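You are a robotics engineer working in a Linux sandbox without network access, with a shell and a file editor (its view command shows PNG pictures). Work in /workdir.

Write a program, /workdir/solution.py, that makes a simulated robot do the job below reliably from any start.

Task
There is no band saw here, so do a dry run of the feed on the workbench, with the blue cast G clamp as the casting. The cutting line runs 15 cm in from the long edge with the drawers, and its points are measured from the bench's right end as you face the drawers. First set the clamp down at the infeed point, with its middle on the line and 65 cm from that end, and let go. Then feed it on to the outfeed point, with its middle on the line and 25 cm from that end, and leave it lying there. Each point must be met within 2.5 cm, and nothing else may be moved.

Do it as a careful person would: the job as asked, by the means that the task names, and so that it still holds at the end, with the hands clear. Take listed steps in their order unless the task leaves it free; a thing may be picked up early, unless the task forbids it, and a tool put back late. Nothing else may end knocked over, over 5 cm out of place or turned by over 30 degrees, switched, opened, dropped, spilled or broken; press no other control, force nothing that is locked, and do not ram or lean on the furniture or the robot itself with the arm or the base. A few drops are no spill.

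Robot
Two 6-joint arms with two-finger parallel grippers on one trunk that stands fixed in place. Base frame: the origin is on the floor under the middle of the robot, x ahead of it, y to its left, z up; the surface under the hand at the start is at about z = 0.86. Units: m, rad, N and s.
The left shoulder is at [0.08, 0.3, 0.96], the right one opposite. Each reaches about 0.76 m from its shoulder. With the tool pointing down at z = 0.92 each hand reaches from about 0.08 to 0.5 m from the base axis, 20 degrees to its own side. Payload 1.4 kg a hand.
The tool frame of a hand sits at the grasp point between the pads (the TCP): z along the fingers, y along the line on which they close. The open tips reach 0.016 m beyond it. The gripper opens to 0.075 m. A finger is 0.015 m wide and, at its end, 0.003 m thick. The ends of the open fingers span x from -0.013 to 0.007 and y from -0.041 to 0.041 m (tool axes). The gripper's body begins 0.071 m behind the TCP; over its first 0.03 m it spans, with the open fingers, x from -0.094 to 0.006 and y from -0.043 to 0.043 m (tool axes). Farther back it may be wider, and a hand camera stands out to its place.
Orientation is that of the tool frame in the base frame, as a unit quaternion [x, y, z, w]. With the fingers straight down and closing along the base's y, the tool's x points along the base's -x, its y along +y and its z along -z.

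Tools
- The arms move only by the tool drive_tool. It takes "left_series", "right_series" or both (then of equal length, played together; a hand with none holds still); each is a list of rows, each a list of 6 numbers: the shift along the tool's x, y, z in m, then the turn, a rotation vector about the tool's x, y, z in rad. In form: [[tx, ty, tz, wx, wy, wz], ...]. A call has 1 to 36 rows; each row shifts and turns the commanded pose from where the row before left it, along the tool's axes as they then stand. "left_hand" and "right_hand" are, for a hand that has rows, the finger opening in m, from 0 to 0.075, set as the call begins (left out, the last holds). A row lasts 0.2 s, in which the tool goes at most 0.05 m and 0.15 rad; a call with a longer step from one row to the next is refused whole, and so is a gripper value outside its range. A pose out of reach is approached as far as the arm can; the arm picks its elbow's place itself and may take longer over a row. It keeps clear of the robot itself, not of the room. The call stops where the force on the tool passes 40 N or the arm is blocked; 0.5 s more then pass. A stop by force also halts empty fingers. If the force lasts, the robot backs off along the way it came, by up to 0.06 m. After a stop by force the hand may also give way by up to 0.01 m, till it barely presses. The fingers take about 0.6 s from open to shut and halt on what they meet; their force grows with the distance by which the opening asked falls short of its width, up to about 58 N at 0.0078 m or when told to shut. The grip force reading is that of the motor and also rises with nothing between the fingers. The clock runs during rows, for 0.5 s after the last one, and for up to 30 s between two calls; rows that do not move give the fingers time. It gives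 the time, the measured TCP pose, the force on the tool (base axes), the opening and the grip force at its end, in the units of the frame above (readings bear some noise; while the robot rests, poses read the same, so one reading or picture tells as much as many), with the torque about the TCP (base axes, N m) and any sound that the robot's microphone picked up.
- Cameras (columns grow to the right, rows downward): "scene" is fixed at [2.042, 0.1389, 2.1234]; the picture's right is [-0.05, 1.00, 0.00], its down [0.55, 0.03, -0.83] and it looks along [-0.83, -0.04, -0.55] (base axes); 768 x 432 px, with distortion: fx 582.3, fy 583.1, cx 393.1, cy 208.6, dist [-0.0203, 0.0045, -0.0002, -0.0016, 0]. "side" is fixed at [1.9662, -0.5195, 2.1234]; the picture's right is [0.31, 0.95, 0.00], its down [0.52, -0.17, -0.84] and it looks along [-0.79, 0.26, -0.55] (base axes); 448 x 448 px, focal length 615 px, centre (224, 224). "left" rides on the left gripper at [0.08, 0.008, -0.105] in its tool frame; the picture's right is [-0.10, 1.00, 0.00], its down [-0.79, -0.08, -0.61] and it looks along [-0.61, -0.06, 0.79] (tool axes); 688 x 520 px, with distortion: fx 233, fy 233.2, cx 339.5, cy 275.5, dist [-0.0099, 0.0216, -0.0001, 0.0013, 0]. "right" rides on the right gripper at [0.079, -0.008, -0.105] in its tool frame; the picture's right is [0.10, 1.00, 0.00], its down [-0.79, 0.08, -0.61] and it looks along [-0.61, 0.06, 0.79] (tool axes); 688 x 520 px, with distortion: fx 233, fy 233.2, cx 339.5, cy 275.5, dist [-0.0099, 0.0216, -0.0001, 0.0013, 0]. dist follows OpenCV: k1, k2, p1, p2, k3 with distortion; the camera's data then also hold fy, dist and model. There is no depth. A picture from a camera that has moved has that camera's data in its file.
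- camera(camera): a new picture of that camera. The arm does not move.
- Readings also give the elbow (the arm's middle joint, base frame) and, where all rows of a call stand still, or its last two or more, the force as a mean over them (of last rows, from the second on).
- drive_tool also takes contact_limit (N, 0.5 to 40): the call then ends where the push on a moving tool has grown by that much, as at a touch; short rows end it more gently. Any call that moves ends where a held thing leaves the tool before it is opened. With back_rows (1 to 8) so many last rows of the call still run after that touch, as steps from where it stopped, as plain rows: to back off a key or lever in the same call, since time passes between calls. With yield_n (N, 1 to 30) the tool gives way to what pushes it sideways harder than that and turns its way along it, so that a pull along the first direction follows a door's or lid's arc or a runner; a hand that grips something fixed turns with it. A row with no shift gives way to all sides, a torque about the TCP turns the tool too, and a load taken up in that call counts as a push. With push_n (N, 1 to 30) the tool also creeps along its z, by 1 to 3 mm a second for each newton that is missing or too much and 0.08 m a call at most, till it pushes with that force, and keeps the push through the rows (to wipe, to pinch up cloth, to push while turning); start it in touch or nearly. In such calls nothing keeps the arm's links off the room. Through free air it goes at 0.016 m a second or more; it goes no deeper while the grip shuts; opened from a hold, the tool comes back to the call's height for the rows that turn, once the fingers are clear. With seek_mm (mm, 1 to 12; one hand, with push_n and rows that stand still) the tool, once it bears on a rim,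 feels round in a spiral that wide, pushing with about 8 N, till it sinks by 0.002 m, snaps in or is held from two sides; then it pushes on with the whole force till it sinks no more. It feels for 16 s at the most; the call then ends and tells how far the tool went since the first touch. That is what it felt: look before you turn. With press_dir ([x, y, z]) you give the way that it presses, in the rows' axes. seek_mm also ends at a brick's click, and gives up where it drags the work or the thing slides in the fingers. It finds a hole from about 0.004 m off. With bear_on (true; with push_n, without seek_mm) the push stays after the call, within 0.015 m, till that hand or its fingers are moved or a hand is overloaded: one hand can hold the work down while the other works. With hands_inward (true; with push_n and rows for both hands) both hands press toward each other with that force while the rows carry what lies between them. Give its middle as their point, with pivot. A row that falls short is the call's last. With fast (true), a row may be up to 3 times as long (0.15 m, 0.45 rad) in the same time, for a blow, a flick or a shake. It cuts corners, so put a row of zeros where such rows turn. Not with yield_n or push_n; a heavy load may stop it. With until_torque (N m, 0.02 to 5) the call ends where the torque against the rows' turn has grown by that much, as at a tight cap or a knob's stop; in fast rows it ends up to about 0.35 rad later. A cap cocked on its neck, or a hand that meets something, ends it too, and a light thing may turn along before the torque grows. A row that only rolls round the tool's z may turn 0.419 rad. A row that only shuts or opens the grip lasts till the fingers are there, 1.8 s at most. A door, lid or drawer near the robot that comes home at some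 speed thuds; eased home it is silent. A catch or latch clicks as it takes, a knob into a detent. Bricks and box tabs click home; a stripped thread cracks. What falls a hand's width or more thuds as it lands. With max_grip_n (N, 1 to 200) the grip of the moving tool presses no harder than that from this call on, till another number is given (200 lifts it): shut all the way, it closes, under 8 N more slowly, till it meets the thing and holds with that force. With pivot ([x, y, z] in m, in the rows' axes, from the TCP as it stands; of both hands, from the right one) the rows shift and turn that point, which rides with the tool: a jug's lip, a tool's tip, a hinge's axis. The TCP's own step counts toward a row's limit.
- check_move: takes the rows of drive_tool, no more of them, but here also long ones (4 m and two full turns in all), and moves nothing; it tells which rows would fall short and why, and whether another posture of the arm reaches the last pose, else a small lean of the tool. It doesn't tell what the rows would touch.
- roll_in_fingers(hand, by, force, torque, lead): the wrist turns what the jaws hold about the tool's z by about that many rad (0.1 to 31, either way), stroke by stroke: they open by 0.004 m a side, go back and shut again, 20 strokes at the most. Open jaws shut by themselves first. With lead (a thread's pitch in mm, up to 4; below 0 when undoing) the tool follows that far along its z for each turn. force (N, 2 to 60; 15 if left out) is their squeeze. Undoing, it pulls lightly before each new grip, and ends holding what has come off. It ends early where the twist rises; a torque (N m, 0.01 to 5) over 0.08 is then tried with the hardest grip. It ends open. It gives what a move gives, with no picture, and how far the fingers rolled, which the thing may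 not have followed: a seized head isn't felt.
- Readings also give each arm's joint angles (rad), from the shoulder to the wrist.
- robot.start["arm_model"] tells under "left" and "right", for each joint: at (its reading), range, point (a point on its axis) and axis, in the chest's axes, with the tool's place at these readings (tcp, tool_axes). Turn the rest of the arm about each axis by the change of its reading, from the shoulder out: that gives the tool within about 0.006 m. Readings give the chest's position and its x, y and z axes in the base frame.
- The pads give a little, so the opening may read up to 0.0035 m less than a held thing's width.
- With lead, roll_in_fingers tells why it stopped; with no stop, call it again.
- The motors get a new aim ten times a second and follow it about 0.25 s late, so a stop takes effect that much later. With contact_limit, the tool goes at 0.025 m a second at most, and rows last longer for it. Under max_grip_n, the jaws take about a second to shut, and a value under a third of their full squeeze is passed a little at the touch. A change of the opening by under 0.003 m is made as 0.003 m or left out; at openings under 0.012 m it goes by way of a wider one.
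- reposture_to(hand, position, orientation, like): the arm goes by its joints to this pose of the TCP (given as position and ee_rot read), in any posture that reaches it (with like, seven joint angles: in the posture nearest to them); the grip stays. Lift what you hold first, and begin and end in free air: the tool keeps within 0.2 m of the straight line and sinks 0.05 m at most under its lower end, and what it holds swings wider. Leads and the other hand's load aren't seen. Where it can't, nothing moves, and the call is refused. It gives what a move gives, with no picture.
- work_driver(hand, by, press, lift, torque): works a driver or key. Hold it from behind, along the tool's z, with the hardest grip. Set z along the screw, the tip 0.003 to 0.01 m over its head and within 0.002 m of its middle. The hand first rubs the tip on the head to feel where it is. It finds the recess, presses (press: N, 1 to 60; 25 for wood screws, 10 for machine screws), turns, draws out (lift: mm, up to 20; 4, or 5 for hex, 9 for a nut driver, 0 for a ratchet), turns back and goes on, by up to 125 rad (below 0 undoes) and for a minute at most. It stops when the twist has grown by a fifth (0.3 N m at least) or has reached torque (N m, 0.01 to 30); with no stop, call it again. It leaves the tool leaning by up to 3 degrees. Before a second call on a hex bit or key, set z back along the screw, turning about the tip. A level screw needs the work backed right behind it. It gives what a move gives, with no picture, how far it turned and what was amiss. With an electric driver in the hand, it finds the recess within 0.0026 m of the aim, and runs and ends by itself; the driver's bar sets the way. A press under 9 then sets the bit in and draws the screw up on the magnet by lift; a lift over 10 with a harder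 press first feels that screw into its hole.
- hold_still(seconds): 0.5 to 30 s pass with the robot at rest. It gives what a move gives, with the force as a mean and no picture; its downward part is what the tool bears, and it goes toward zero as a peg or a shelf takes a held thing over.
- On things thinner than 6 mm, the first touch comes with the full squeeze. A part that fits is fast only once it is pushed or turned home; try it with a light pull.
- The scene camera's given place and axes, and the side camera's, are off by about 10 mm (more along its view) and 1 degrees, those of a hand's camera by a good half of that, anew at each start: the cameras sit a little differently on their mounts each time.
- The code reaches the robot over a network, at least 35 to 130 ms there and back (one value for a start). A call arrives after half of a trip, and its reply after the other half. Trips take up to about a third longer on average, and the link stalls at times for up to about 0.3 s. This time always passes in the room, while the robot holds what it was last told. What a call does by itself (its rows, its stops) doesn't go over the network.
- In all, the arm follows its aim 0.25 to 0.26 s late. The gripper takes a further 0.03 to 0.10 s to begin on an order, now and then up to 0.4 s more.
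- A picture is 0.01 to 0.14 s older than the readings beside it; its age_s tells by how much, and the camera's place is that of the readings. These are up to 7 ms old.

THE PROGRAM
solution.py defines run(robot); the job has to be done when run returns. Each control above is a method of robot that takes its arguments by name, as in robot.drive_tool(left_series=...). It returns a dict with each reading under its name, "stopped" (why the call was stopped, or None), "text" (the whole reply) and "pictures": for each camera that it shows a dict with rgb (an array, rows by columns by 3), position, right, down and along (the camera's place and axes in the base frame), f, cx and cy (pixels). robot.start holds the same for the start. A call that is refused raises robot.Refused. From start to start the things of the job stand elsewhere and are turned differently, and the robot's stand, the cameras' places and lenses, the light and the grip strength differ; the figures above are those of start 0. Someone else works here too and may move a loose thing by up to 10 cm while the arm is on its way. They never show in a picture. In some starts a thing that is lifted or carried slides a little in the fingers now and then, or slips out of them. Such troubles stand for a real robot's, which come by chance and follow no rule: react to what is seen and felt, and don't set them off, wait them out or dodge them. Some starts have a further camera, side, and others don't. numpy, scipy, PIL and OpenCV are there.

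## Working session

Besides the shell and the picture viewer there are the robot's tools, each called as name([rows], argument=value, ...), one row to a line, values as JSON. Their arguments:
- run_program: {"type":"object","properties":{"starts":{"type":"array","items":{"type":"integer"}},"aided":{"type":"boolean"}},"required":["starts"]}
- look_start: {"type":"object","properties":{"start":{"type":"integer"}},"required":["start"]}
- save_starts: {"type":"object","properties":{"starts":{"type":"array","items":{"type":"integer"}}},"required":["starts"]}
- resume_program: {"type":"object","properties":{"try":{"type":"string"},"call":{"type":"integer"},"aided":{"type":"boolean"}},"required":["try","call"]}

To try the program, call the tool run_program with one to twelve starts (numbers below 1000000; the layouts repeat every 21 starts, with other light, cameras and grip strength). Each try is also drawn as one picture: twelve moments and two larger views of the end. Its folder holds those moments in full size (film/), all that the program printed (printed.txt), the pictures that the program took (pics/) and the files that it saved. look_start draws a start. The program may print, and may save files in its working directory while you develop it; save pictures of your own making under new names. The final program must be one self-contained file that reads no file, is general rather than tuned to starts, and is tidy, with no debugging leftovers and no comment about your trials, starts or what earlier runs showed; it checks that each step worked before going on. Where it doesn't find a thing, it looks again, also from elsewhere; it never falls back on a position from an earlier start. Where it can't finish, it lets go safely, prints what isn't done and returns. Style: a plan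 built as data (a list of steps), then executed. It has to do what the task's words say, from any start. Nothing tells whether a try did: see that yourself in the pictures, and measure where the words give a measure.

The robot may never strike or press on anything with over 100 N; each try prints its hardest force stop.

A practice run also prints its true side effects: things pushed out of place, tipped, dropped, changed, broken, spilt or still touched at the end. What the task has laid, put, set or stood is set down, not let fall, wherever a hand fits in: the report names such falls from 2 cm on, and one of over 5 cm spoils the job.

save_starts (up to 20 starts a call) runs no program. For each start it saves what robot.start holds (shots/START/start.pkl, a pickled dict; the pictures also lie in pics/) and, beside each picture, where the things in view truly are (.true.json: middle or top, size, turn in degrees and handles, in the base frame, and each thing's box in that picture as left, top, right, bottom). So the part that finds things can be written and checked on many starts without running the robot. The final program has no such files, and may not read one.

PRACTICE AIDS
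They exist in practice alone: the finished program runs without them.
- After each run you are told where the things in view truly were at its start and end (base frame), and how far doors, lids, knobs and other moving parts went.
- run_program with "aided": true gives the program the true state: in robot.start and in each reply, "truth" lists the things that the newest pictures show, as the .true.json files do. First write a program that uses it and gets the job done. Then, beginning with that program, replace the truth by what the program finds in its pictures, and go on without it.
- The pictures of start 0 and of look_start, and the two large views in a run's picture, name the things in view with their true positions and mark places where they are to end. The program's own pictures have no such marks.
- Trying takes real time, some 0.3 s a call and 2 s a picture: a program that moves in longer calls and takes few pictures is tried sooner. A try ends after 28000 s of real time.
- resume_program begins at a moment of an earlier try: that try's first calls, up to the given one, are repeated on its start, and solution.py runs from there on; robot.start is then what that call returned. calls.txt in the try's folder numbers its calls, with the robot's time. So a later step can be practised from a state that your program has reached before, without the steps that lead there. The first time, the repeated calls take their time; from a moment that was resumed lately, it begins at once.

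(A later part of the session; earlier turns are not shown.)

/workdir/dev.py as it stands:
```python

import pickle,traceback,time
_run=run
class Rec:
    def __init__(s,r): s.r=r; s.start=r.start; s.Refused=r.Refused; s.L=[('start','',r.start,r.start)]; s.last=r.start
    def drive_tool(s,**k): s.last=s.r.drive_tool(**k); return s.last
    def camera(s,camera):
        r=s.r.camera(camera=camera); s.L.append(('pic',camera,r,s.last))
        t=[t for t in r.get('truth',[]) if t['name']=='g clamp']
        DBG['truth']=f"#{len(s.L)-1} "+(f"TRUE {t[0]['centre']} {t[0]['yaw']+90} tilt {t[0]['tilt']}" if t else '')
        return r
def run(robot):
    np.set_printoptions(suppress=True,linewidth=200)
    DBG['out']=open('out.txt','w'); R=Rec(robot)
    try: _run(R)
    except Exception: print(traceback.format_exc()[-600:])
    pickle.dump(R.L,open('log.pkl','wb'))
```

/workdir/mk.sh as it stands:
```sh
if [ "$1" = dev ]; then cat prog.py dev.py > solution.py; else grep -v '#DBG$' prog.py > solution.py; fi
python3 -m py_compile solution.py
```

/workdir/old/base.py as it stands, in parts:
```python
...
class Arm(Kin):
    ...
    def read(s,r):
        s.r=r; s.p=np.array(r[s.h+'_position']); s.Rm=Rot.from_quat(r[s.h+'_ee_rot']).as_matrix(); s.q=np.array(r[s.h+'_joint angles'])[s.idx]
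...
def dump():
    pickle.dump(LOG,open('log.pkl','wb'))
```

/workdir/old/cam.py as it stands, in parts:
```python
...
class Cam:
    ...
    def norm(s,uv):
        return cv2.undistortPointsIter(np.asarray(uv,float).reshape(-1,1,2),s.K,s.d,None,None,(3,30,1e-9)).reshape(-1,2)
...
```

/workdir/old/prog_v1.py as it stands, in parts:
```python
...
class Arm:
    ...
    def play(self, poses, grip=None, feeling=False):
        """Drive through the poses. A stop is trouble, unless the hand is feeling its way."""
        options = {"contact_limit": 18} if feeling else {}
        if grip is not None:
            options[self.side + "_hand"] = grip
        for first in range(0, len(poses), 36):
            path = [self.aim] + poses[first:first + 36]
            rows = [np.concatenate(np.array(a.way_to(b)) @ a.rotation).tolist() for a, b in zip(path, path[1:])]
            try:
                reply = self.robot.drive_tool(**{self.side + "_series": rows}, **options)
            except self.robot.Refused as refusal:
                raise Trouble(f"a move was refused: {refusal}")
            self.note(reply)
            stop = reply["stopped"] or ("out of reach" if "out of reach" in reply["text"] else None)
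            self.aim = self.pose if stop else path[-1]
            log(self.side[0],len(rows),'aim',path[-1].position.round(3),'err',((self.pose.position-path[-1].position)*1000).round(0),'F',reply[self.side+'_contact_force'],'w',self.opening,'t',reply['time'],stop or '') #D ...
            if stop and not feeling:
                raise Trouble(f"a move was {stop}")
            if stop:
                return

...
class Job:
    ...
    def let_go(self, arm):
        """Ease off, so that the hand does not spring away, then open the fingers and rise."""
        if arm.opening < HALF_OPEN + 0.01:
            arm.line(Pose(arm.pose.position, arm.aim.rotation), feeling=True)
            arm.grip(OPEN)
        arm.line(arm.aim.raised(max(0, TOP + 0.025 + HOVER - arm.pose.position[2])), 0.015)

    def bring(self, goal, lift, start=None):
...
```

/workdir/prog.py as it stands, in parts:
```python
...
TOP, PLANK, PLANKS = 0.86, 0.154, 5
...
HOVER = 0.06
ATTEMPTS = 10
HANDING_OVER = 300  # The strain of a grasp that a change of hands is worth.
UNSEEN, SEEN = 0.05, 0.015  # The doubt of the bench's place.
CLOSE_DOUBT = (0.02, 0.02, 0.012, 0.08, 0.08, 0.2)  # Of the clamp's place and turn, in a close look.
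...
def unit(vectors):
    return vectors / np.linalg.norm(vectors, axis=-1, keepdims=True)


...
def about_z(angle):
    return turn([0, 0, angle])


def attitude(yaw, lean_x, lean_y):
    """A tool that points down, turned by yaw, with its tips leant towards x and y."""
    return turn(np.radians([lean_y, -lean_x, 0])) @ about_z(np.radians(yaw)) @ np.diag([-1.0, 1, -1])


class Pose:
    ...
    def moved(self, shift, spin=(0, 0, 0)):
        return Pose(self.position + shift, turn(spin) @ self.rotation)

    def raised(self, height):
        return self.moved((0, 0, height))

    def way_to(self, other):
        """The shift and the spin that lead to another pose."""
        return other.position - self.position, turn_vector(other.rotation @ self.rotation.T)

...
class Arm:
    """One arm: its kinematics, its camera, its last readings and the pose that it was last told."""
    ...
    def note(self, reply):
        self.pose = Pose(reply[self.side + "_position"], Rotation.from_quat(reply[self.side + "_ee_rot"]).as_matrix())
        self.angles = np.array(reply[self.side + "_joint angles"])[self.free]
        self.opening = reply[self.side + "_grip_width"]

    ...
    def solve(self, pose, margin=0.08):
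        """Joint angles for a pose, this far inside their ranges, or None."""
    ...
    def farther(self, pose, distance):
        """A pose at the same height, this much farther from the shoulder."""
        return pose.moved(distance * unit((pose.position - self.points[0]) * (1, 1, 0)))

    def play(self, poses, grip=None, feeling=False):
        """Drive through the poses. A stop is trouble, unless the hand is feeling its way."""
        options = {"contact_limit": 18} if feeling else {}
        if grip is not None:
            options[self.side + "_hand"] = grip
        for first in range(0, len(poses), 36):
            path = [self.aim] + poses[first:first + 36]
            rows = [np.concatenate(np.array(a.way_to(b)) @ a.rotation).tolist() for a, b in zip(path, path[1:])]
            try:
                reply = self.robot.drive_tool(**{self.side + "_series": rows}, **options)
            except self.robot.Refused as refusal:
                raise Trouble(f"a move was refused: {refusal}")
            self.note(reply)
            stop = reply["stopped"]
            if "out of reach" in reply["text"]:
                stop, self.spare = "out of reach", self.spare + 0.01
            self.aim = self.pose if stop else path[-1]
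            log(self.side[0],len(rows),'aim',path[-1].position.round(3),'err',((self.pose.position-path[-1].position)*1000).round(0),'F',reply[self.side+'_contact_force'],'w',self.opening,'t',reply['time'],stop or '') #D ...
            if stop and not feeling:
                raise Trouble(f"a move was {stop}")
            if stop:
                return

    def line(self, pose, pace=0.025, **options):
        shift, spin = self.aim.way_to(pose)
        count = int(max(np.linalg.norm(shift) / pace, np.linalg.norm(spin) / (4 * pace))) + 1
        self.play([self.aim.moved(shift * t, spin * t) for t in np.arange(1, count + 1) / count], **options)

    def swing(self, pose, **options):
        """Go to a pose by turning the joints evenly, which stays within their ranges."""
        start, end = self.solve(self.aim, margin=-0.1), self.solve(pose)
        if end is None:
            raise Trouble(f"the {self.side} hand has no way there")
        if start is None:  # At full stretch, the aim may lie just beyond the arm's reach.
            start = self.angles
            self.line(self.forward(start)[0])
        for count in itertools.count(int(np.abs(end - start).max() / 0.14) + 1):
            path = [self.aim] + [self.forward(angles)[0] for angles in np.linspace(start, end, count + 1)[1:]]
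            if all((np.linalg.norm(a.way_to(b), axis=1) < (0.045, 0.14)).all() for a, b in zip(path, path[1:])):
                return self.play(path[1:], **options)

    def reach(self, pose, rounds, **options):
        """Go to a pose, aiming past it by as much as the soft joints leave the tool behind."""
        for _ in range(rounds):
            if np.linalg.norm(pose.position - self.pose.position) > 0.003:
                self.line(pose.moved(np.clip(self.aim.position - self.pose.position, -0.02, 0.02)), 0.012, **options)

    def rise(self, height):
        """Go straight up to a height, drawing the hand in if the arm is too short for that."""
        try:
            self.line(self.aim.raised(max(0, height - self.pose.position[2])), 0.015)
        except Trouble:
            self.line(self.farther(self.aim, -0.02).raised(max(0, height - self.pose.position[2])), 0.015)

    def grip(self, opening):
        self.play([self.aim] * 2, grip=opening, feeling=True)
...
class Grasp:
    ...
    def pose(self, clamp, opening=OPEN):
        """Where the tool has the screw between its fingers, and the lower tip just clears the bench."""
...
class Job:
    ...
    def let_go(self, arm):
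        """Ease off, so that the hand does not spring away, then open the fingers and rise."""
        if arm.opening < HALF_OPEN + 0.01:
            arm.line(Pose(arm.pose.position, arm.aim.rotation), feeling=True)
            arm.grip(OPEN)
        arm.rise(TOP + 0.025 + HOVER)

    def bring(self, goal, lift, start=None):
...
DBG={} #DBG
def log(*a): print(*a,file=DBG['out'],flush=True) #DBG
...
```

```bash
cd /workdir && cut -c1-230 runs/017_start434/out.txt | sed -n 28,110p
```

```text
r 1 aim [ 0.484 -0.001  0.878] err [-1. -1. -0.] F [11.6, 6.9, 3.7] w 0.0106 t 42.3 
r 2 aim [ 0.484 -0.001  0.878] err [4. 2. 8.] F [3.4, 3.3, 1.4] w 0.0416 t 44.4 
r 4 aim [ 0.484 -0.001  0.937] err [ 18.  13. -11.] F [-3.2, -2.7, -2.2] w 0.0416 t 45.8 out of reach
r 2 aim [0.485 0.    0.945] err [-19. -14. -10.] F [10.9, 5.6, 3.9] w 0.0416 t 46.8 
r 10 aim [ 0.381 -0.129  1.08 ] err [-6. -5. 11.] F [2.2, 4.0, 2.1] w 0.0 t 49.4 
REG right [152, 133, 413, 280, 123, 0] 45.1 27.7 [ 8. -5. -1.] [-2.3  2.5  1.7] True
LOC [0.0] [0.149 0.421 0.013] -2.6 bench [ 0.352 -0.423  0.86 ] -0.3 #6 TRUE [0.509, -0.01, 0.873] -2.0 tilt 0
LEG ('left', -1, 10, 10) 400 [0.15  0.65  0.014]
r 16 aim [ 0.28 -0.52  1.  ] err [-10.  -8.  40.] F [-2.5, 1.8, -4.1] w 0.0 t 54.7 
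l 16 aim [0.48  0.008 0.941] err [ 2.  3. -0.] F [-4.3, 3.2, -0.6] w 0.0424 t 58.5 
SEE [0.0] [ 6. -5.  1.] [-0.3  6.9 -1.7] #7 TRUE [0.509, -0.01, 0.873] -2.0 tilt 0
l 3 aim [ 0.484 -0.     0.917] err [1. 2. 3.] F [0.0, 0.8, 2.1] w 0.0424 t 59.9 
l 1 aim [0.485 0.001 0.915] err [ 0.  2. -1.] F [2.2, -0.7, 1.2] w 0.0424 t 60.7 
SEE [0.0] [ 0. -1. -0.] [-0.5  7.1 -1.5] #8 TRUE [0.509, -0.01, 0.873] -2.0 tilt 0
l 3 aim [ 0.486 -0.     0.888] err [-0.  3. -5.] F [4.2, -2.3, 0.3] w 0.0424 t 62.6 
SEE [0.0] [ 1.  0. -0.] [-1.1  7.2 -1.3] #9 TRUE [0.509, -0.01, 0.873] -2.0 tilt 0
l 1 aim [ 0.487 -0.001  0.892] err [-1.  2. -5.] F [1.9, -1.3, -0.1] w 0.0424 t 63.6 
MISS [ 1.  0. -0.]
l 1 aim [ 0.488 -0.002  0.889] err [-1.  3. -0.] F [-10.0, 7.9, -1.9] w 0.0224 t 64.4 
l 2 aim [ 0.488 -0.002  0.889] err [-1.  2.  0.] F [1.0, -0.3, 1.9] w 0.0102 t 65.6 
l 3 aim [0.487 0.001 0.934] err [ -8.   6. -21.] F [-6.1, 4.7, -5.2] w 0.0104 t 66.8 
l 1 aim [0.488 0.001 0.934] err [ -8.   5. -19.] F [-8.1, 6.2, -6.0] w 0.0104 t 67.6 
l 13 aim [0.489 0.228 0.934] err [ -8.  -1. -21.] F [8.5, -1.7, -2.2] w 0.0104 t 70.8 
l 2 aim [0.489 0.228 0.889] err [-9.  1.  0.] F [5.0, -0.5, 5.8] w 0.0102 t 73.2 
HELD [0.0] [ 9. -1.  1.] #10 TRUE [0.503, 0.219, 0.874] 1.0 tilt 5
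l 1 aim [0.498 0.227 0.889] err [-13.   2.  -0.] F [-7.8, 1.2, 0.8] w 0.0102 t 74.2 
l 1 aim [0.502 0.226 0.889] err [-11.   3.  -1.] F [-7.3, 1.3, 0.9] w 0.0102 t 75.0 
l 1 aim [0.491 0.229 0.888] err [-1.  0. -0.] F [3.3, -1.4, 3.6] w 0.0102 t 76.1 
l 2 aim [0.491 0.229 0.888] err [-1. -1.  0.] F [-0.4, -0.1, -0.2] w 0.0421 t 78.1 
l 4 aim [0.491 0.229 0.945] err [ -1.   0. -11.] F [-0.3, -0.9, -2.2] w 0.0421 t 79.5 
l 9 aim [0.38  0.027 1.09 ] err [ 1. -1. -8.] F [-0.8, 0.9, -2.2] w 0.0 t 81.9 
REG left [170, 254, 365, 255, 137, 14] 50.7 34.8 [-8.  6.  5.] [ 1.  -1.2 -0.4] True
LOC [inf, 0.007] [0.153 0.65  0.013] 0.2 bench [ 0.36  -0.429  0.86 ] -0.3 #11 TRUE [0.513, 0.217, 0.873] 1.0 tilt 0
LEG ('left', -1, 20, 5) 3600 [0.15  0.427 0.014]
l 10 aim [0.494 0.231 0.94 ] err [ 0.  1. -1.] F [-3.3, 0.7, -0.2] w 0.0417 t 90.4 
SEE [0.0] [-3. -3.  0.] [-0.4  6.   0.7] #12 TRUE [0.513, 0.217, 0.873] 1.0 tilt 0
l 3 aim [0.49  0.227 0.916] err [ 1.  3. -2.] F [3.2, 0.6, 1.7] w 0.0417 t 91.8 
SEE [0.0] [ 0. -1. -1.] [-0.7  6.   0.7] #13 TRUE [0.513, 0.217, 0.873] 1.0 tilt 0
l 3 aim [0.49  0.225 0.886] err [2. 3. 2.] F [-1.4, 0.0, 1.6] w 0.0417 t 93.9 
SEE [0.0] [ 0.  1. -0.] [-0.6  6.4  0.7] #14 TRUE [0.513, 0.217, 0.873] 1.0 tilt 0
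l 1 aim [0.489 0.226 0.881] err [2. 2. 3.] F [-0.6, 0.6, 2.1] w 0.0417 t 95.0 
MISS [ 0.  1. -0.]
l 1 aim [0.49  0.225 0.88 ] err [2. 3. 2.] F [-0.4, 0.3, 2.3] w 0.0217 t 96.3 
l 2 aim [0.49  0.225 0.88 ] err [2. 3. 1.] F [0.5, 0.3, 2.7] w 0.0106 t 97.5 
l 1 aim [0.488 0.228 0.881] err [3. 1. 0.] F [1.3, -0.5, 3.1] w 0.0106 t 98.3 
l 13 aim [0.487 0.005 0.881] err [-1. 10.  1.] F [-7.9, 7.1, -0.1] w 0.0106 t 101.5 
HELD [0.003] [  0. -11.  -1.] #15 TRUE [0.51, 0.006, 0.874] 2.0 tilt 0
l 2 aim [ 0.487 -0.006  0.881] err [-0. 11.  1.] F [-8.4, 8.0, -0.4] w 0.0106 t 102.9 
l 1 aim [0.487 0.005 0.882] err [2. 3. 1.] F [10.2, -7.7, 3.8] w 0.0106 t 104.0 
l 2 aim [0.487 0.005 0.882] err [0. 2. 0.] F [-2.6, 1.9, 0.8] w 0.0416 t 105.2 
l 5 aim [0.487 0.005 0.945] err [0. 2. 0.] F [2.7, -0.7, 1.2] w 0.0416 t 107.0 
l 10 aim [0.387 0.021 1.09 ] err [ 1.  1. -8.] F [3.2, -5.6, 4.2] w 0.0 t 109.7 
REG left [170, 288, 372, 256, 152, 15] 52.2 34.9 [1. 0. 5.] [ 1.2 -1.1 -0.2] True
LOC [0.0] [0.149 0.428 0.013] 2.0 bench [ 0.359 -0.429  0.86 ] -0.3 #16 TRUE [0.51, -0.004, 0.873] 2.0 tilt 0
LEG ('right', 1, 15, 10) 525 [0.15  0.25  0.014]
l 17 aim [0.28 0.48 1.  ] err [ 3.  3. -2.] F [5.8, 3.1, 3.5] w 0.0 t 115.3 
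r 17 aim [ 0.487 -0.003  0.942] err [-17. -14.   3.] F [-2.6, -2.7, -0.9] w 0.0414 t 119.3 
SEE [0.0] [-1.  8.  4.] [ 1.6  4.9 -0.2] #17 TRUE [0.51, -0.004, 0.873] 2.0 tilt 0
r 4 aim [0.503 0.019 0.917] err [-6. -4. -5.] F [2.2, 0.5, -1.7] w 0.0414 t 121.1 
r 2 aim [0.492 0.009 0.924] err [-22. -15. -10.] F [10.5, 7.3, 2.5] w 0.0414 t 122.2 
SEE [0.0] [ -9.  -5. -13.] [-0.1  6.7 -0.4] #18 TRUE [0.51, -0.004, 0.873] 2.0 tilt 0
r 4 aim [0.497 0.015 0.888] err [-24. -18.  -6.] F [2.7, 2.4, 1.6] w 0.0416 t 124.5 
SEE [0.001] [ 7.  5. 12.] [ 1.9  4.4 -0.3] #19 TRUE [0.51, -0.004, 0.873] 2.0 tilt 0
r 2 aim [0.504 0.023 0.895] err [-21. -16.  -4.] F [-9.7, -7.3, -2.7] w 0.0414 t 125.8 
MISS [ 1. -1. -2.]
r 1 aim [0.504 0.024 0.892] err [-20. -15.   0.] F [-5.5, -4.1, -1.1] w 0.0216 t 127.2 
r 2 aim [0.504 0.024 0.892] err [-19. -15.   1.] F [3.4, 1.6, 1.9] w 0.0104 t 128.3 
r 2 aim [0.486 0.009 0.893] err [-17. -13.  -8.] F [11.5, 9.0, 2.1] w 0.0104 t 129.3 
r 10 aim [ 0.485 -0.169  0.889] err [-20. -10.   3.] F [7.6, 4.3, 0.5] w 0.0104 t 131.9 
HELD [0.004] [19.  9. -3.] #20 TRUE [0.488, -0.184, 0.874] 0.0 tilt 2
r 3 aim [ 0.504 -0.16   0.889] err [-32. -16.   2.] F [-10.7, -1.5, -3.8] w 0.0104 t 133.4 
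r 2 aim [ 0.516 -0.154  0.889] err [-32. -17.   2.] F [-9.1, -2.3, -1.7] w 0.0104 t 134.4 
r 2 aim [ 0.485 -0.171  0.892] err [-19. -11.   1.] F [5.6, 2.6, -1.7] w 0.0104 t 136.4 
r 2 aim [ 0.485 -0.171  0.892] err [-20. -12.   1.] F [3.8, 1.6, -1.7] w 0.0424 t 137.6 
r 4 aim [ 0.485 -0.171  0.944] err [-17. -11.   5.] F [3.3, 1.1, 0.7] w 0.0424 t 139.0 
r 9 aim [ 0.381 -0.129  1.08 ] err [-5. -2. 11.] F [2.4, 2.6, 2.2] w 0.0 t 141.4 
REG right [151, 133, 418, 279, 123, 0] 44.0 26.0 [ 7. -6. -1.] [-2.3  2.5  1.7] True
LOC [inf, 0.0] [0.127 0.245 0.014] -0.1 bench [ 0.352 -0.423  0.86 ] -0.3 #21 TRUE [0.488, -0.187, 0.873] 0.0 tilt 0
LEG ('right', -1, 0, 0) 0 [0.15  0.25  0.014]
r 30 aim [ 0.459 -0.171  0.937] err [-18. -11.  12.] F [-3.4, -0.1, -1.1] w 0.0421 t 149.3 
SEE [0.0] [12. -8.  2.] [ 0.4  1.5 -2.9] #22 TRUE [0.488, -0.187, 0.873] 0.0 tilt 0
r 5 aim [ 0.489 -0.167  0.898] err [-23. -13.  10.] F [-6.6, -0.7, -0.1] w 0.0421 t 151.1 
r 1 aim [ 0.491 -0.165  0.9  ] err [-21. -14.  10.] F [-6.1, -0.7, -1.9] w 0.0421 t 151.9 
```

```bash
cd /workdir && grep -n -B3 -A2 " 59.0 s" runs/017_start200/calls.txt; cp solution.py old/stress017.py; cat > solution.py <<'E'
import numpy as np
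from scipy.spatial.transform import Rotation
def run(robot):
    s=robot.start
    R=Rotation.from_quat(s['left_ee_rot']).as_matrix()
    print(s['left_position'],s['left_ee_rot'],s['left_joint angles'])
    def go(d,n=1):
        r=robot.drive_tool(left_series=[list(np.array(d)@R/n)+[0,0,0]]*n)
        print(d,n,r['stopped'],r['left_position'],r['left_ee_rot'],r['left_joint angles'],[l for l in r['text'].split('\n') if not l.startswith(('left_','right_','chest','time'))])
    print(robot.check_move(left_series=[list(np.array((0,0,0.045))@R/4)+[0,0,0]]*4)['text'])
    go((0,0,0.045),4)
    go((0,0,0),2)
    go((0,0,0),2)
    go((-0.016,0.011,0),2)
    go((-0.016,0.011,0),2)
E
```

```text
33-33 56.8 s drive_tool
34-34 56.8 s camera
35-35 57.7 s drive_tool
36:36 59.0 s drive_tool
37-37 60.0 s drive_tool
38-38 62.1 s drive_tool
```

resume_program(try="017_start200", call=35)

```text
start 200: the program ran to its end; ended at 63 s after 6 calls; force stops 0; side effects: none; picture: runs/018_start200/film.png
truly, at the start (base frame, m): g clamp middle [0.59, -0.07, 0.873], turned -90.0 degrees; middle bench drawer middle [0.566, 0.37, 0.73], slid to 0.0 (shut 0.0, open 0.33); open stain tin middle [0.7, -0.34, 0.918], turned -90.0 degrees; right bench drawer middle [0.566, -0.09, 0.73], slid to 0.0 (shut 0.0, open 0.33); short perch rail middle [0.685, 0.46, 0.879], turned -89.0 degrees; red brush middle [0.8, 0.23, 0.865], turned -86.0 degrees; stain cup middle [0.71, 0.03, 0.896], turned -90.0 degrees; stirring stick middle [0.805, -0.155, 0.862], turned 0.0 degrees
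truly, at the end (base frame, m): g clamp middle [0.508, 0.017, 0.873], turned -92.0 degrees; stain cup middle [0.71, 0.03, 0.896], turned -90.0 degrees; right bench drawer middle [0.566, -0.09, 0.73], slid to 0.0 (shut 0.0, open 0.33); red brush middle [0.8, 0.23, 0.865], turned -86.0 degrees; stirring stick middle [0.805, -0.155, 0.862], turned 0.0 degrees; middle bench drawer middle [0.566, 0.37, 0.73], slid to 0.0 (shut 0.0, open 0.33); wide paint brush middle [0.865, 0.22, 0.868], turned -87.0 degrees; open stain tin middle [0.7, -0.34, 0.918], turned -90.0 degrees
truly, parts that move: middle bench drawer slides from 0 (shut) to 330 (open) mm: 0 at the start, 0 to 0 on the way, 0 at the end; right bench drawer slides from 0 (shut) to 330 (open) mm: 0 at the start, 0 to 0 on the way, 0 at the end
[0.4936, 0.0083, 0.8991] [0.752, 0.643, -0.067, 0.125] [0.606, 0.997, 0.0, 0.658, 1.276, 1.379, -1.1]
left hand would fall short: row 4 (row 4: joint 4 at its end (1 is at the shoulder); short by 0.01 m and 0.0 rad; no clear posture reaches the last pose from here; it does with the tool turned by [0.157, -0.209, 0.07] rad about the base axes)
(0, 0, 0.045) 4 None [0.5162, -0.0081, 0.926] [0.75, 0.635, -0.054, 0.175] [0.606, 1.129, 0.0, 0.309, 1.389, 1.379, -1.1] ['left hand out of reach, approached as far as the arm can: row 4 (row 4: joint 4 at its end (1 is at the shoulder); short by 0.01 m and 0.0 rad)', "left joints allow a turn about the tool's z of: [0.873, 0.0]"]
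(0, 0, 0) 2 None [0.5162, -0.0083, 0.9267] [0.75, 0.635, -0.054, 0.176] [0.606, 1.127, 0.0, 0.307, 1.389, 1.379, -1.1] ["left joints allow a turn about the tool's z of: [0.873, 0.0]"]
(0, 0, 0) 2 None [0.5163, -0.0083, 0.9268] [0.75, 0.635, -0.054, 0.176] [0.606, 1.127, 0.0, 0.307, 1.389, 1.379, -1.1] ["left joints allow a turn about the tool's z of: [0.873, 0.0]"]
(-0.016, 0.011, 0) 2 None [0.474, 0.021, 0.9191] [0.752, 0.646, -0.071, 0.108] [0.607, 0.901, 0.0, 0.754, 1.311, 1.379, -1.098] ["left joints allow a turn about the tool's z of: [0.873, -0.698]"]
(-0.016, 0.011, 0) 2 None [0.4604, 0.0298, 0.9243] [0.752, 0.645, -0.07, 0.117] [0.607, 0.771, 0.0, 0.963, 1.213, 1.379, -1.096] ["left joints allow a turn about the tool's z of: [0.873, -3.316]"]
```

```bash
cd /workdir && grep -v '#DBG$' prog.py > solution.py && cat >> solution.py <<'E'
def run(robot):
    np.set_printoptions(suppress=True,linewidth=200,precision=3)
    s=robot.start
    a=Arm.__new__(Arm); a.robot=robot; a.side='left'
    model, chest = s["arm_model"]['left'], np.array(s["chest position"])
    a.free=[0,1,3,4,5,6]
    a.home, a.range, points, axes = (np.array(model[key])[a.free] for key in ("at", "range", "point", "axis"))
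    a.points, a.axes = points + chest, unit(axes)
    a.tool = Pose(model["tcp"] + chest, Rotation.from_matrix(np.transpose(model["tool_axes"])).as_matrix())
    a.note(s)
    aim=Pose((0.490,0.007,0.892),about_z(np.radians(-9))@attitude(-90,5,-15))
    print('rot err',np.degrees(aim.way_to(a.pose)[1]))
    def go(d):
        nonlocal aim
        r=robot.drive_tool(left_series=[list(np.array(d)@aim.rotation)+[0,0,0]]); aim=aim.moved(d); a.note(r)
        print(aim.position,'err',(1000*aim.way_to(a.pose)[0]).round(),np.degrees(aim.way_to(a.pose)[1]).round(1),'q',a.angles,'ik',a.solve(aim,0),[l[52:] for l in r['text'].split('\n') if 'reach' in l])
    for i in range(8): go((0,0,0.005))
    for i in range(6): go((-0.004,0.003,0))
E
```

```text
(no output)
```

resume_program(try="017_start200", call=35)

```text
start 200: the program ran to its end; ended at 69 s after 14 calls; force stops 0; side effects: none; picture: runs/019_start200/film.png
truly, at the start (base frame, m): g clamp middle [0.59, -0.07, 0.873], turned -90.0 degrees; middle bench drawer middle [0.566, 0.37, 0.73], slid to 0.0 (shut 0.0, open 0.33); open stain tin middle [0.7, -0.34, 0.918], turned -90.0 degrees; right bench drawer middle [0.566, -0.09, 0.73], slid to 0.0 (shut 0.0, open 0.33); short perch rail middle [0.685, 0.46, 0.879], turned -89.0 degrees; red brush middle [0.8, 0.23, 0.865], turned -86.0 degrees; stain cup middle [0.71, 0.03, 0.896], turned -90.0 degrees; stirring stick middle [0.805, -0.155, 0.862], turned 0.0 degrees
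truly, at the end (base frame, m): g clamp middle [0.508, 0.017, 0.873], turned -92.0 degrees; stain cup middle [0.71, 0.03, 0.896], turned -90.0 degrees; right bench drawer middle [0.566, -0.09, 0.73], slid to 0.0 (shut 0.0, open 0.33); red brush middle [0.8, 0.23, 0.865], turned -86.0 degrees; middle bench drawer middle [0.566, 0.37, 0.73], slid to 0.0 (shut 0.0, open 0.33); stirring stick middle [0.805, -0.155, 0.862], turned 0.0 degrees; wide paint brush middle [0.865, 0.22, 0.868], turned -87.0 degrees
truly, parts that move: middle bench drawer slides from 0 (shut) to 330 (open) mm: 0 at the start, 0 to 0 on the way, 0 at the end; right bench drawer slides from 0 (shut) to 330 (open) mm: 0 at the start, 0 to 0 on the way, 0 at the end
rot err [-0.345 -0.867  0.175]
[0.49  0.007 0.897] err [3. 1. 4.] [-0.2 -0.5  0.2] q [ 0.606  1.009  0.627  1.302  1.379 -1.1  ] ik [ 0.61   1.008  0.642  1.295  1.375 -1.099] []
[0.49  0.007 0.902] err [3. 1. 4.] [-0.1 -0.7  0.1] q [ 0.606  1.016  0.59   1.328  1.379 -1.1  ] ik [ 0.61   1.016  0.607  1.322  1.375 -1.099] []
[0.49  0.007 0.907] err [3. 1. 4.] [-0.1 -0.7  0.1] q [ 0.606  1.031  0.545  1.361  1.379 -1.1  ] ik [ 0.61   1.031  0.559  1.356  1.375 -1.099] []
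[0.49  0.007 0.912] err [2. 2. 5.] [-0.2 -0.6  0.1] q [ 0.606  1.031  0.518  1.384  1.379 -1.1  ] ik [ 0.61   1.045  0.511  1.39   1.375 -1.099] []
[0.49  0.007 0.917] err [14. -7.  8.] [-2.2 -3.5  0.3] q [ 0.606  1.066  0.428  1.381  1.379 -1.1  ] ik [ 0.61   1.064  0.454  1.428  1.375 -1.099] []
[0.49  0.007 0.922] err [ 30. -18.   5.] [-4.5 -6.6  0.3] q [ 0.607  1.14   0.284  1.382  1.379 -1.1  ] ik [ 0.61   1.098  0.365  1.482  1.375 -1.099] []
[0.49  0.007 0.927] err [ 28. -17.   2.] [-4.3 -6.5  0.2] q [ 0.607  1.136  0.284  1.389  1.379 -1.1  ] ik None []
[0.49  0.007 0.932] err [ 25. -15. -12.] [-3.2 -5.2  0.2] q [ 0.607  1.166  0.257  1.417  1.379 -1.1  ] ik None [' can: row 1 (row 1: joint 4 at its end (1 is at the shoulder); short by 0.003 m and 0.0 rad)']
[0.486 0.01  0.932] err [ 10.  -5. -10.] [-0.9 -1.6  0.3] q [ 0.607  1.051  0.463  1.4    1.379 -1.098] ik [ 0.609  1.067  0.385  1.493  1.375 -1.099] []
[0.482 0.013 0.932] err [ 1.  2. -8.] [0.4 0.2 0.3] q [ 0.606  0.979  0.588  1.386  1.379 -1.098] ik [ 0.609  0.988  0.538  1.42   1.375 -1.1  ] []
[0.478 0.016 0.932] err [ -0.   2. -10.] [0.6 0.6 0.3] q [ 0.607  0.934  0.679  1.347  1.379 -1.098] ik [ 0.609  0.933  0.642  1.371  1.374 -1.1  ] []
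[0.474 0.019 0.932] err [  0.   2. -10.] [0.6 0.6 0.3] q [ 0.606  0.892  0.759  1.309  1.379 -1.098] ik [ 0.608  0.891  0.72   1.335  1.374 -1.1  ] []
[0.47  0.022 0.932] err [  0.   3. -10.] [0.5 0.5 0.4] q [ 0.604  0.855  0.822  1.279  1.379 -1.098] ik [ 0.608  0.854  0.788  1.305  1.374 -1.101] []
[0.466 0.025 0.932] err [ -0.   2. -10.] [0.6 0.6 0.3] q [ 0.607  0.822  0.883  1.253  1.379 -1.098] ik [ 0.607  0.82   0.848  1.279  1.374 -1.101] []
```

```bash
cd /workdir && cat > v8.py <<'E'
import glob,pickle,numpy as np,re
np.set_printoptions(suppress=True,linewidth=200,precision=3)
Q=[]
for f in sorted(glob.glob('runs/01[0-47]_*/log.pkl')):
    try: L=pickle.load(open(f,'rb'))
    except Exception as e: continue
    for k,cam,r,last in L[1:]:
        Q.append((f[5:-8],cam,np.array(last[cam+'_joint angles'])[[0,1,3,4,5,6]],last[cam+'_position']))
pickle.dump(Q,open('Q.pkl','wb'))
A=np.array([q[2] for q in Q if not q[0].startswith('017')]); print(len(A)); print(np.percentile(A,[0,1,5,50,95,99,100],axis=0))
for q in sorted(Q,key=lambda q:-q[2][3])[:40]: print(q)
print('large errors')
for f in sorted(glob.glob('runs/01[0-4]_*/out.txt')):
    for l in open(f):
        m=re.search(r'err \[([^\]]*)\].* w ([\d.]+)',l)
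        if m:
            e=np.array(m[1].split(),float)
            if np.linalg.norm(e[:2])>(22 if 0.005<float(m[2])<0.015 else 14): print(f[5:-8],l.strip()[:130])
E
python3 v8.py
```

```text
746
[[-0.154 -0.215  0.667 -0.031  1.035 -1.929]
 [-0.037 -0.06   0.78   0.258  1.069 -1.902]
 [ 0.045  0.028  0.827  0.564  1.18  -1.755]
 [ 0.575  0.545  1.317  1.026  1.452 -1.175]
 [ 1.012  0.882  1.78   1.243  2.239 -0.768]
 [ 1.101  0.948  1.96   1.3    2.268  0.568]
 [ 1.168  0.984  2.077  1.374  2.29   1.787]]
('017_start200', 'left', array([ 1.004,  0.48 ,  0.913,  1.529,  1.944, -1.634]), [0.3719, -0.0011, 1.0896])
('017_start200', 'left', array([ 1.004,  0.48 ,  0.911,  1.529,  1.944, -1.632]), [0.3722, -0.0008, 1.0898])
('017_start200', 'left', array([ 1.002,  0.478,  0.906,  1.529,  1.944, -1.639]), [0.3733, -0.0009, 1.0923])
('017_start200', 'left', array([ 1.007,  0.469,  0.922,  1.527,  1.946, -1.632]), [0.37, -0.0006, 1.0915])
('017_start200', 'left', array([ 0.998,  0.476,  0.918,  1.525,  1.941, -1.641]), [0.3735, 0.0006, 1.0896])
('017_start200', 'left', array([ 1.002,  0.464,  0.939,  1.517,  1.943, -1.642]), [0.3716, 0.001, 1.0891])
('017_start200', 'left', array([ 0.986,  0.461,  0.955,  1.506,  1.937, -1.651]), [0.3757, 0.0048, 1.0865])
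('017_start200', 'left', array([ 0.986,  0.403,  1.03 ,  1.464,  1.943, -1.656]), [0.3724, 0.0114, 1.0901])
('017_start434', 'right', array([0.204, 0.562, 1.225, 1.443, 1.613, 1.782]), [0.445, -0.1838, 0.9478])
('017_start434', 'right', array([0.195, 0.559, 1.223, 1.442, 1.613, 1.772]), [0.4463, -0.1866, 0.9494])
('017_start434', 'right', array([0.202, 0.562, 1.223, 1.44 , 1.616, 1.772]), [0.4457, -0.1845, 0.9477])
('017_start434', 'right', array([0.197, 0.553, 1.23 , 1.438, 1.613, 1.777]), [0.4455, -0.1861, 0.9497])
('017_start434', 'right', array([0.195, 0.55 , 1.239, 1.436, 1.613, 1.759]), [0.4434, -0.187, 0.9485])
('017_start434', 'right', array([0.194, 0.557, 1.23 , 1.435, 1.611, 1.773]), [0.4469, -0.1868, 0.9486])
('017_start434', 'right', array([0.209, 0.541, 1.251, 1.433, 1.614, 1.778]), [0.4409, -0.1824, 0.9492])
('017_start200', 'left', array([ 0.595,  0.892,  0.693,  1.429,  1.328, -0.988]), [0.4538, 0.0283, 0.9368])
('017_start434', 'right', array([0.185, 0.536, 1.257, 1.428, 1.614, 1.763]), [0.4429, -0.1921, 0.9498])
('017_start200', 'left', array([ 0.963,  0.358,  1.08 ,  1.415,  1.946, -1.691]), [0.379, 0.0191, 1.0966])
('017_start436', 'right', array([ 0.595,  1.018,  0.443,  1.401,  1.328, -0.981]), [0.4925, -0.0019, 0.9441])
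('017_start200', 'left', array([ 0.579,  0.993,  0.567,  1.4  ,  1.255, -1.086]), [0.4784, 0.0092, 0.9225])
('017_start200', 'left', array([ 0.579,  0.986,  0.578,  1.398,  1.253, -1.079]), [0.4763, 0.009, 0.9238])
('017_start431', 'right', array([ 0.463,  1.058,  0.368,  1.395,  1.527, -1.101]), [0.5586, -0.0873, 0.9486])
('017_start434', 'right', array([ 0.654,  1.016,  0.56 ,  1.393,  1.463, -0.899]), [0.4703, -0.0059, 0.9139])
('017_start200', 'left', array([ 0.597,  1.047,  0.473,  1.391,  1.337, -1.082]), [0.4948, 0.0036, 0.9211])
('017_start200', 'left', array([ 0.585,  0.93 ,  0.597,  1.389,  1.395, -1.005]), [0.4856, 0.0272, 0.945])
('017_start434', 'right', array([ 0.639,  0.918,  0.625,  1.389,  1.461, -0.946]), [0.4702, -0.0169, 0.9441])
('017_start200', 'left', array([ 0.581,  0.969,  0.602,  1.388,  1.253, -1.082]), [0.4751, 0.0093, 0.9256])
('017_start200', 'left', array([ 0.583,  0.967,  0.609,  1.381,  1.257, -1.086]), [0.4758, 0.0089, 0.9253])
('017_start434', 'right', array([ 0.908,  0.127,  1.494,  1.379,  2.222, -1.569]), [0.3682, -0.1261, 1.0917])
('017_start434', 'right', array([0.197, 0.689, 1.166, 1.377, 1.609, 1.815]), [0.4731, -0.1802, 0.9111])
('017_start434', 'right', array([ 0.908,  0.127,  1.497,  1.375,  2.225, -1.567]), [0.3686, -0.1266, 1.091])
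('011_start105', 'right', array([ 1.115,  0.152,  1.548,  1.374,  2.29 , -1.309]), [0.3241, -0.0831, 1.0774])
('017_start200', 'left', array([ 0.581,  0.965,  0.618,  1.374,  1.251, -1.084]), [0.4757, 0.0089, 0.9235])
('017_start434', 'right', array([ 0.911,  0.124,  1.503,  1.374,  2.225, -1.562]), [0.3668, -0.1264, 1.0913])
('017_start434', 'right', array([0.192, 0.689, 1.161, 1.374, 1.613, 1.808]), [0.4756, -0.1829, 0.9113])
('017_start434', 'right', array([ 0.906,  0.126,  1.501,  1.372,  2.222, -1.571]), [0.3684, -0.127, 1.0904])
('017_start434', 'right', array([ 0.906,  0.124,  1.503,  1.37 ,  2.229, -1.573]), [0.3687, -0.1271, 1.0911])
('017_start434', 'right', array([ 0.908,  0.127,  1.501,  1.37 ,  2.225, -1.569]), [0.3683, -0.126, 1.0903])
('017_start434', 'right', array([0.188, 0.693, 1.162, 1.37 , 1.609, 1.799]), [0.4761, -0.1834, 0.9103])
('017_start434', 'right', array([ 0.906,  0.126,  1.503,  1.368,  2.229, -1.569]), [0.369, -0.1267, 1.0912])
large errors
010_start105 l 10 aim [0.436 0.272 0.921] err [ -2. -55.  -3.] F [-0.8, -0.9, 0.3] w 0.0 t 130.0 stopped in row 7 (left hand): the held thing l
010_start119 l 13 aim [0.487 0.227 0.926] err [   0. -143.   -5.] F [1.0, 0.0, -0.4] w 0.0 t 66.7 stopped in row 5 (left hand): the held thing 
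011_start132 l 9 aim [0.488 0.172 0.926] err [ -1. -82.  -2.] F [-0.2, -0.4, 0.4] w 0.0 t 68.4 stopped in row 5 (left hand): the held thing lef
012_start148 r 3 aim [ 0.442 -0.007  0.923] err [-21. -15. -31.] F [-4.3, -5.5, -2.8] w 0.0104 t 105.2
012_start149 r 3 aim [ 0.438 -0.054  0.929] err [-19. -12. -26.] F [-7.1, -6.3, -5.8] w 0.0105 t 119.8
012_start162 r 9 aim [ 0.599 -0.047  0.935] err [-161.   -3.  -10.] F [0.6, 0.7, -0.3] w 0.0 t 174.9 stopped in row 1 (right hand): the held th
014_start200 l 11 aim [0.493 0.211 0.926] err [   1. -120.   -1.] F [-0.7, 0.8, -0.4] w 0.0 t 64.8 stopped in row 5 (left hand): the held thing
014_start200 l 9 aim [0.494 0.214 0.923] err [  2. -70.  -0.] F [-0.1, -0.2, 0.0] w 0.0 t 85.5 stopped in row 6 (left hand): the held thing lef
```

```bash
cd /workdir && python3 - <<'E'
s=open('prog.py').read()
def rep(a,b):
    global s
    assert s.count(a)==1,a
    s=s.replace(a,b)
rep('''    def rise(self, height):
        """Go straight up to a height, drawing the hand in if the arm is too short for that."""
        try:
            self.line(self.aim.raised(max(0, height - self.pose.position[2])), 0.015)
        except Trouble:
            self.line(self.farther(self.aim, -0.02).raised(max(0, height - self.pose.position[2])), 0.015)

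''','')
rep('''        arm.rise(TOP + 0.025 + HOVER)
''','''        arm.line(arm.aim.raised(max(0, TOP + 0.025 + HOVER - arm.pose.position[2])), 0.015)
''')
rep('''            stop = reply["stopped"]
            if "out of reach" in reply["text"]:
                stop, self.spare = "out of reach", self.spare + 0.01
''','''            stop = reply["stopped"] or ("out of reach" if "out of reach" in reply["text"] else None)
''')
rep('''    def play(self, poses, grip=None, feeling=False):''','''    def within_reach(self, pose):
        """The pose, drawn in towards the shoulder as far as is needed to keep the arm short of full stretch."""
        for back in np.arange(0, 0.04, 0.004):
            if self.solve(self.farther(pose, -back), FULL_STRETCH) is not None:
                self.spare += 0.003 if back else 0
                if back: log('DRAWN IN',back,self.spare) #DBG
                return self.farther(pose, -back)
        return pose

    def play(self, poses, grip=None, feeling=False):''')
rep('''        shift, spin = self.aim.way_to(pose)
        count''','''        shift, spin = self.aim.way_to(self.within_reach(pose))
        count''')
rep('''        if start is None:  # At full stretch, the aim may lie just beyond the arm's reach.
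''','''        if start is None:
''')
rep('''ATTEMPTS = 10
''','''ATTEMPTS = 10
FULL_STRETCH = (0, 0, 0.3, 0.17, 0, 0)  # This near the ends of their ranges, the elbow and the wrist cease to follow.
''')
open('prog.py','w').write(s)
E
sh mk.sh dev
cat >> solution.py <<'E'
_bring=Job.bring
def bring(self,*a,**k):
    if not hasattr(self,'hack'):
        self.hack=1
        for arm in self.arms.values(): arm.spare=0.0
    return _bring(self,*a,**k)
Job.bring=bring
E
awk 'length>120 && !/#DBG/' prog.py
```

```text
(no output)
```

run_program(starts=[421,428,431,434,436,200], aided=true)

```text
start 421: the program ran to its end; ended at 112 s after 66 calls; force stops 0; side effects: none; picture: runs/020_start421/film.png
truly, at the start (base frame, m): g clamp middle [0.624, 0.059, 0.873], turned -90.0 degrees; middle bench drawer middle [0.616, 0.42, 0.73], slid to 0.0 (shut 0.0, open 0.33); open stain tin middle [0.75, -0.29, 0.918], turned -90.0 degrees; right bench drawer middle [0.616, -0.04, 0.73], slid to 0.0 (shut 0.0, open 0.33); short perch rail middle [0.735, 0.51, 0.879], turned -89.0 degrees; stain cup middle [0.76, 0.08, 0.896], turned -90.0 degrees
truly, at the end (base frame, m): g clamp middle [0.562, -0.132, 0.873], turned -93.0 degrees; middle bench drawer middle [0.616, 0.42, 0.73], slid to 0.0 (shut 0.0, open 0.33)
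truly, parts that move: middle bench drawer slides from 0 (shut) to 330 (open) mm: 0 at the start, 0 to 0 on the way, 0 at the end; right bench drawer slides from 0 (shut) to 330 (open) mm: 0 at the start, 0 to 0 on the way, 0 at the end
Done: find the bench and the clamp.
The clamp lies 9 mm from the point.
Done: set the clamp down at the infeed point and let go.
The clamp lies 1 mm from the point.
Done: feed the clamp on to the outfeed point.
Done: take the hands clear.

start 428: the program ran to its end; ended at 187 s after 125 calls; force stops 0; side effects: none; picture: runs/020_start428/film.png
truly, at the start (base frame, m): g clamp middle [0.573, -0.015, 0.873], turned -90.0 degrees; workbench top [0.745, 0.42, 0.86], turned -90.0 degrees; middle bench drawer middle [0.566, 0.42, 0.73], slid to 0.0 (shut 0.0, open 0.33); open stain tin middle [0.7, -0.29, 0.918], turned -90.0 degrees; right bench drawer middle [0.566, -0.04, 0.73], slid to 0.0 (shut 0.0, open 0.33); short perch rail middle [0.685, 0.51, 0.879], turned -89.0 degrees; stain cup middle [0.71, 0.08, 0.896], turned -90.0 degrees; red brush middle [0.8, 0.28, 0.865], turned -86.0 degrees
truly, at the end (base frame, m): g clamp middle [0.512, -0.127, 0.873], turned -90.0 degrees; workbench top [0.745, 0.42, 0.86], turned -90.0 degrees; middle bench drawer middle [0.566, 0.42, 0.73], slid to 0.0 (shut 0.0, open 0.33); short perch rail middle [0.685, 0.51, 0.879], turned -89.0 degrees
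truly, parts that move: middle bench drawer slides from 0 (shut) to 330 (open) mm: 0 at the start, 0 to 0 on the way, 0 at the end; right bench drawer slides from 0 (shut) to 330 (open) mm: 0 at the start, 0 to 0 on the way, 0 at the end
Done: find the bench and the clamp.
Looking again, as a move was stopped in row 1 (right hand): the held thing left the tool; the commanded pose is now the measured one.
Looking again, as a move was stopped in row 8 (left hand): the held thing left the tool; the commanded pose is now the measured one.
The clamp lies 3 mm from the point.
Done: set the clamp down at the infeed point and let go.
The clamp lies 4 mm from the point.
Done: feed the clamp on to the outfeed point.
Done: take the hands clear.

start 431: the program ran to its end; ended at 138 s after 90 calls; force stops 0; side effects: none; picture: runs/020_start431/film.png
truly, at the start (base frame, m): g clamp middle [0.59, -0.07, 0.873], turned -90.0 degrees; middle bench drawer middle [0.566, 0.37, 0.73], slid to 0.0 (shut 0.0, open 0.33); open stain tin middle [0.7, -0.34, 0.918], turned -90.0 degrees; right bench drawer middle [0.566, -0.09, 0.73], slid to 0.0 (shut 0.0, open 0.33); short perch rail middle [0.685, 0.46, 0.879], turned -89.0 degrees; red brush middle [0.8, 0.23, 0.865], turned -86.0 degrees; stain cup middle [0.71, 0.03, 0.896], turned -90.0 degrees; stirring stick middle [0.805, -0.155, 0.862], turned 0.0 degrees
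truly, at the end (base frame, m): g clamp middle [0.507, -0.18, 0.873], turned -91.0 degrees; middle bench drawer middle [0.566, 0.37, 0.73], slid to 0.0 (shut 0.0, open 0.33); short perch rail middle [0.685, 0.46, 0.879], turned -89.0 degrees
truly, parts that move: middle bench drawer slides from 0 (shut) to 330 (open) mm: 0 at the start, 0 to 0 on the way, 0 at the end; right bench drawer slides from 0 (shut) to 330 (open) mm: 0 at the start, 0 to 0 on the way, 0 at the end
Done: find the bench and the clamp.
The clamp lies 10 mm from the point.
Done: set the clamp down at the infeed point and let go.
The clamp lies 4 mm from the point.
Done: feed the clamp on to the outfeed point.
Done: take the hands clear.

start 434: the program ran to its end; ended at 196 s after 135 calls; force stops 0; side effects: none; picture: runs/020_start434/film.png
truly, at the start (base frame, m): g clamp middle [0.557, -0.137, 0.873], turned -90.0 degrees; workbench top [0.745, 0.37, 0.86], turned -90.0 degrees; middle bench drawer middle [0.566, 0.37, 0.73], slid to 0.0 (shut 0.0, open 0.33); open stain tin middle [0.7, -0.34, 0.918], turned -90.0 degrees; right bench drawer middle [0.566, -0.09, 0.73], slid to 0.0 (shut 0.0, open 0.33); short perch rail middle [0.685, 0.46, 0.879], turned -89.0 degrees; red brush middle [0.8, 0.23, 0.865], turned -86.0 degrees; stain cup middle [0.71, 0.03, 0.896], turned -90.0 degrees; stirring stick middle [0.805, -0.155, 0.862], turned 0.0 degrees
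truly, at the end (base frame, m): g clamp middle [0.509, -0.173, 0.873], turned -89.0 degrees; workbench top [0.745, 0.37, 0.86], turned -90.0 degrees; middle bench drawer middle [0.566, 0.37, 0.73], slid to 0.0 (shut 0.0, open 0.33); short perch rail middle [0.685, 0.46, 0.879], turned -89.0 degrees
truly, parts that move: middle bench drawer slides from 0 (shut) to 330 (open) mm: 0 at the start, 0 to 0 on the way, 0 at the end; right bench drawer slides from 0 (shut) to 330 (open) mm: 0 at the start, 0 to 0 on the way, 0 at the end
Done: find the bench and the clamp.
Looking again, as a move was stopped in row 3 (left hand): the held thing left the tool; the commanded pose is now the measured one.
Looking again, as a move was stopped in row 6 (left hand): the held thing left the tool; the commanded pose is now the measured one.
Looking again, as a move was stopped in row 3 (left hand): the held thing left the tool; the commanded pose is now the measured one.
The clamp lies 4 mm from the point.
Done: set the clamp down at the infeed point and let go.
The clamp lies 8 mm from the point.
Done: feed the clamp on to the outfeed point.
Done: take the hands clear.

start 436: the program ran to its end; ended at 154 s after 93 calls; force stops 0; side effects: none; picture: runs/020_start436/film.png
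truly, at the start (base frame, m): g clamp middle [0.565, -0.101, 0.873], turned -90.0 degrees; middle bench drawer middle [0.566, 0.42, 0.73], slid to 0.0 (shut 0.0, open 0.33); open stain tin middle [0.7, -0.29, 0.918], turned -90.0 degrees; right bench drawer middle [0.566, -0.04, 0.73], slid to 0.0 (shut 0.0, open 0.33); short perch rail middle [0.685, 0.51, 0.879], turned -89.0 degrees; stain cup middle [0.71, 0.08, 0.896], turned -90.0 degrees; red brush middle [0.8, 0.28, 0.865], turned -86.0 degrees
truly, at the end (base frame, m): g clamp middle [0.509, -0.133, 0.873], turned -91.0 degrees; middle bench drawer middle [0.566, 0.42, 0.73], slid to 0.0 (shut 0.0, open 0.33); short perch rail middle [0.685, 0.51, 0.879], turned -89.0 degrees
truly, parts that move: middle bench drawer slides from 0 (shut) to 330 (open) mm: 0 at the start, 0 to 0 on the way, 0 at the end; right bench drawer slides from 0 (shut) to 330 (open) mm: 0 at the start, 0 to 0 on the way, 0 at the end
Done: find the bench and the clamp.
Looking again, as the clamp is not where it was.
The clamp lies 3 mm from the point.
Done: set the clamp down at the infeed point and let go.
The clamp lies 2 mm from the point.
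Done: feed the clamp on to the outfeed point.
Done: take the hands clear.

start 200: the program ran to its end; ended at 178 s after 124 calls; force stops 0; side effects: none; picture: runs/020_start200/film.png
truly, at the start (base frame, m): g clamp middle [0.59, -0.07, 0.873], turned -90.0 degrees; middle bench drawer middle [0.566, 0.37, 0.73], slid to 0.0 (shut 0.0, open 0.33); open stain tin middle [0.7, -0.34, 0.918], turned -90.0 degrees; right bench drawer middle [0.566, -0.09, 0.73], slid to 0.0 (shut 0.0, open 0.33); short perch rail middle [0.685, 0.46, 0.879], turned -89.0 degrees; red brush middle [0.8, 0.23, 0.865], turned -86.0 degrees; stain cup middle [0.71, 0.03, 0.896], turned -90.0 degrees; stirring stick middle [0.805, -0.155, 0.862], turned 0.0 degrees
truly, at the end (base frame, m): g clamp middle [0.51, -0.178, 0.873], turned -90.0 degrees; middle bench drawer middle [0.566, 0.37, 0.73], slid to 0.0 (shut 0.0, open 0.33); short perch rail middle [0.685, 0.46, 0.879], turned -89.0 degrees
truly, parts that move: middle bench drawer slides from 0 (shut) to 330 (open) mm: 0 at the start, 0 to 0 on the way, 0 at the end; right bench drawer slides from 0 (shut) to 330 (open) mm: 0 at the start, 0 to 0 on the way, 0 at the end
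Done: find the bench and the clamp.
Looking again, as a move was stopped in row 4 (right hand): the held thing left the tool; the commanded pose is now the measured one.
Looking again, as a move was stopped in row 10 (left hand): the held thing left the tool; the commanded pose is now the measured one.
The clamp lies 5 mm from the point.
Done: set the clamp down at the infeed point and let go.
The clamp lies 3 mm from the point.
Done: feed the clamp on to the outfeed point.
Done: take the hands clear.
```

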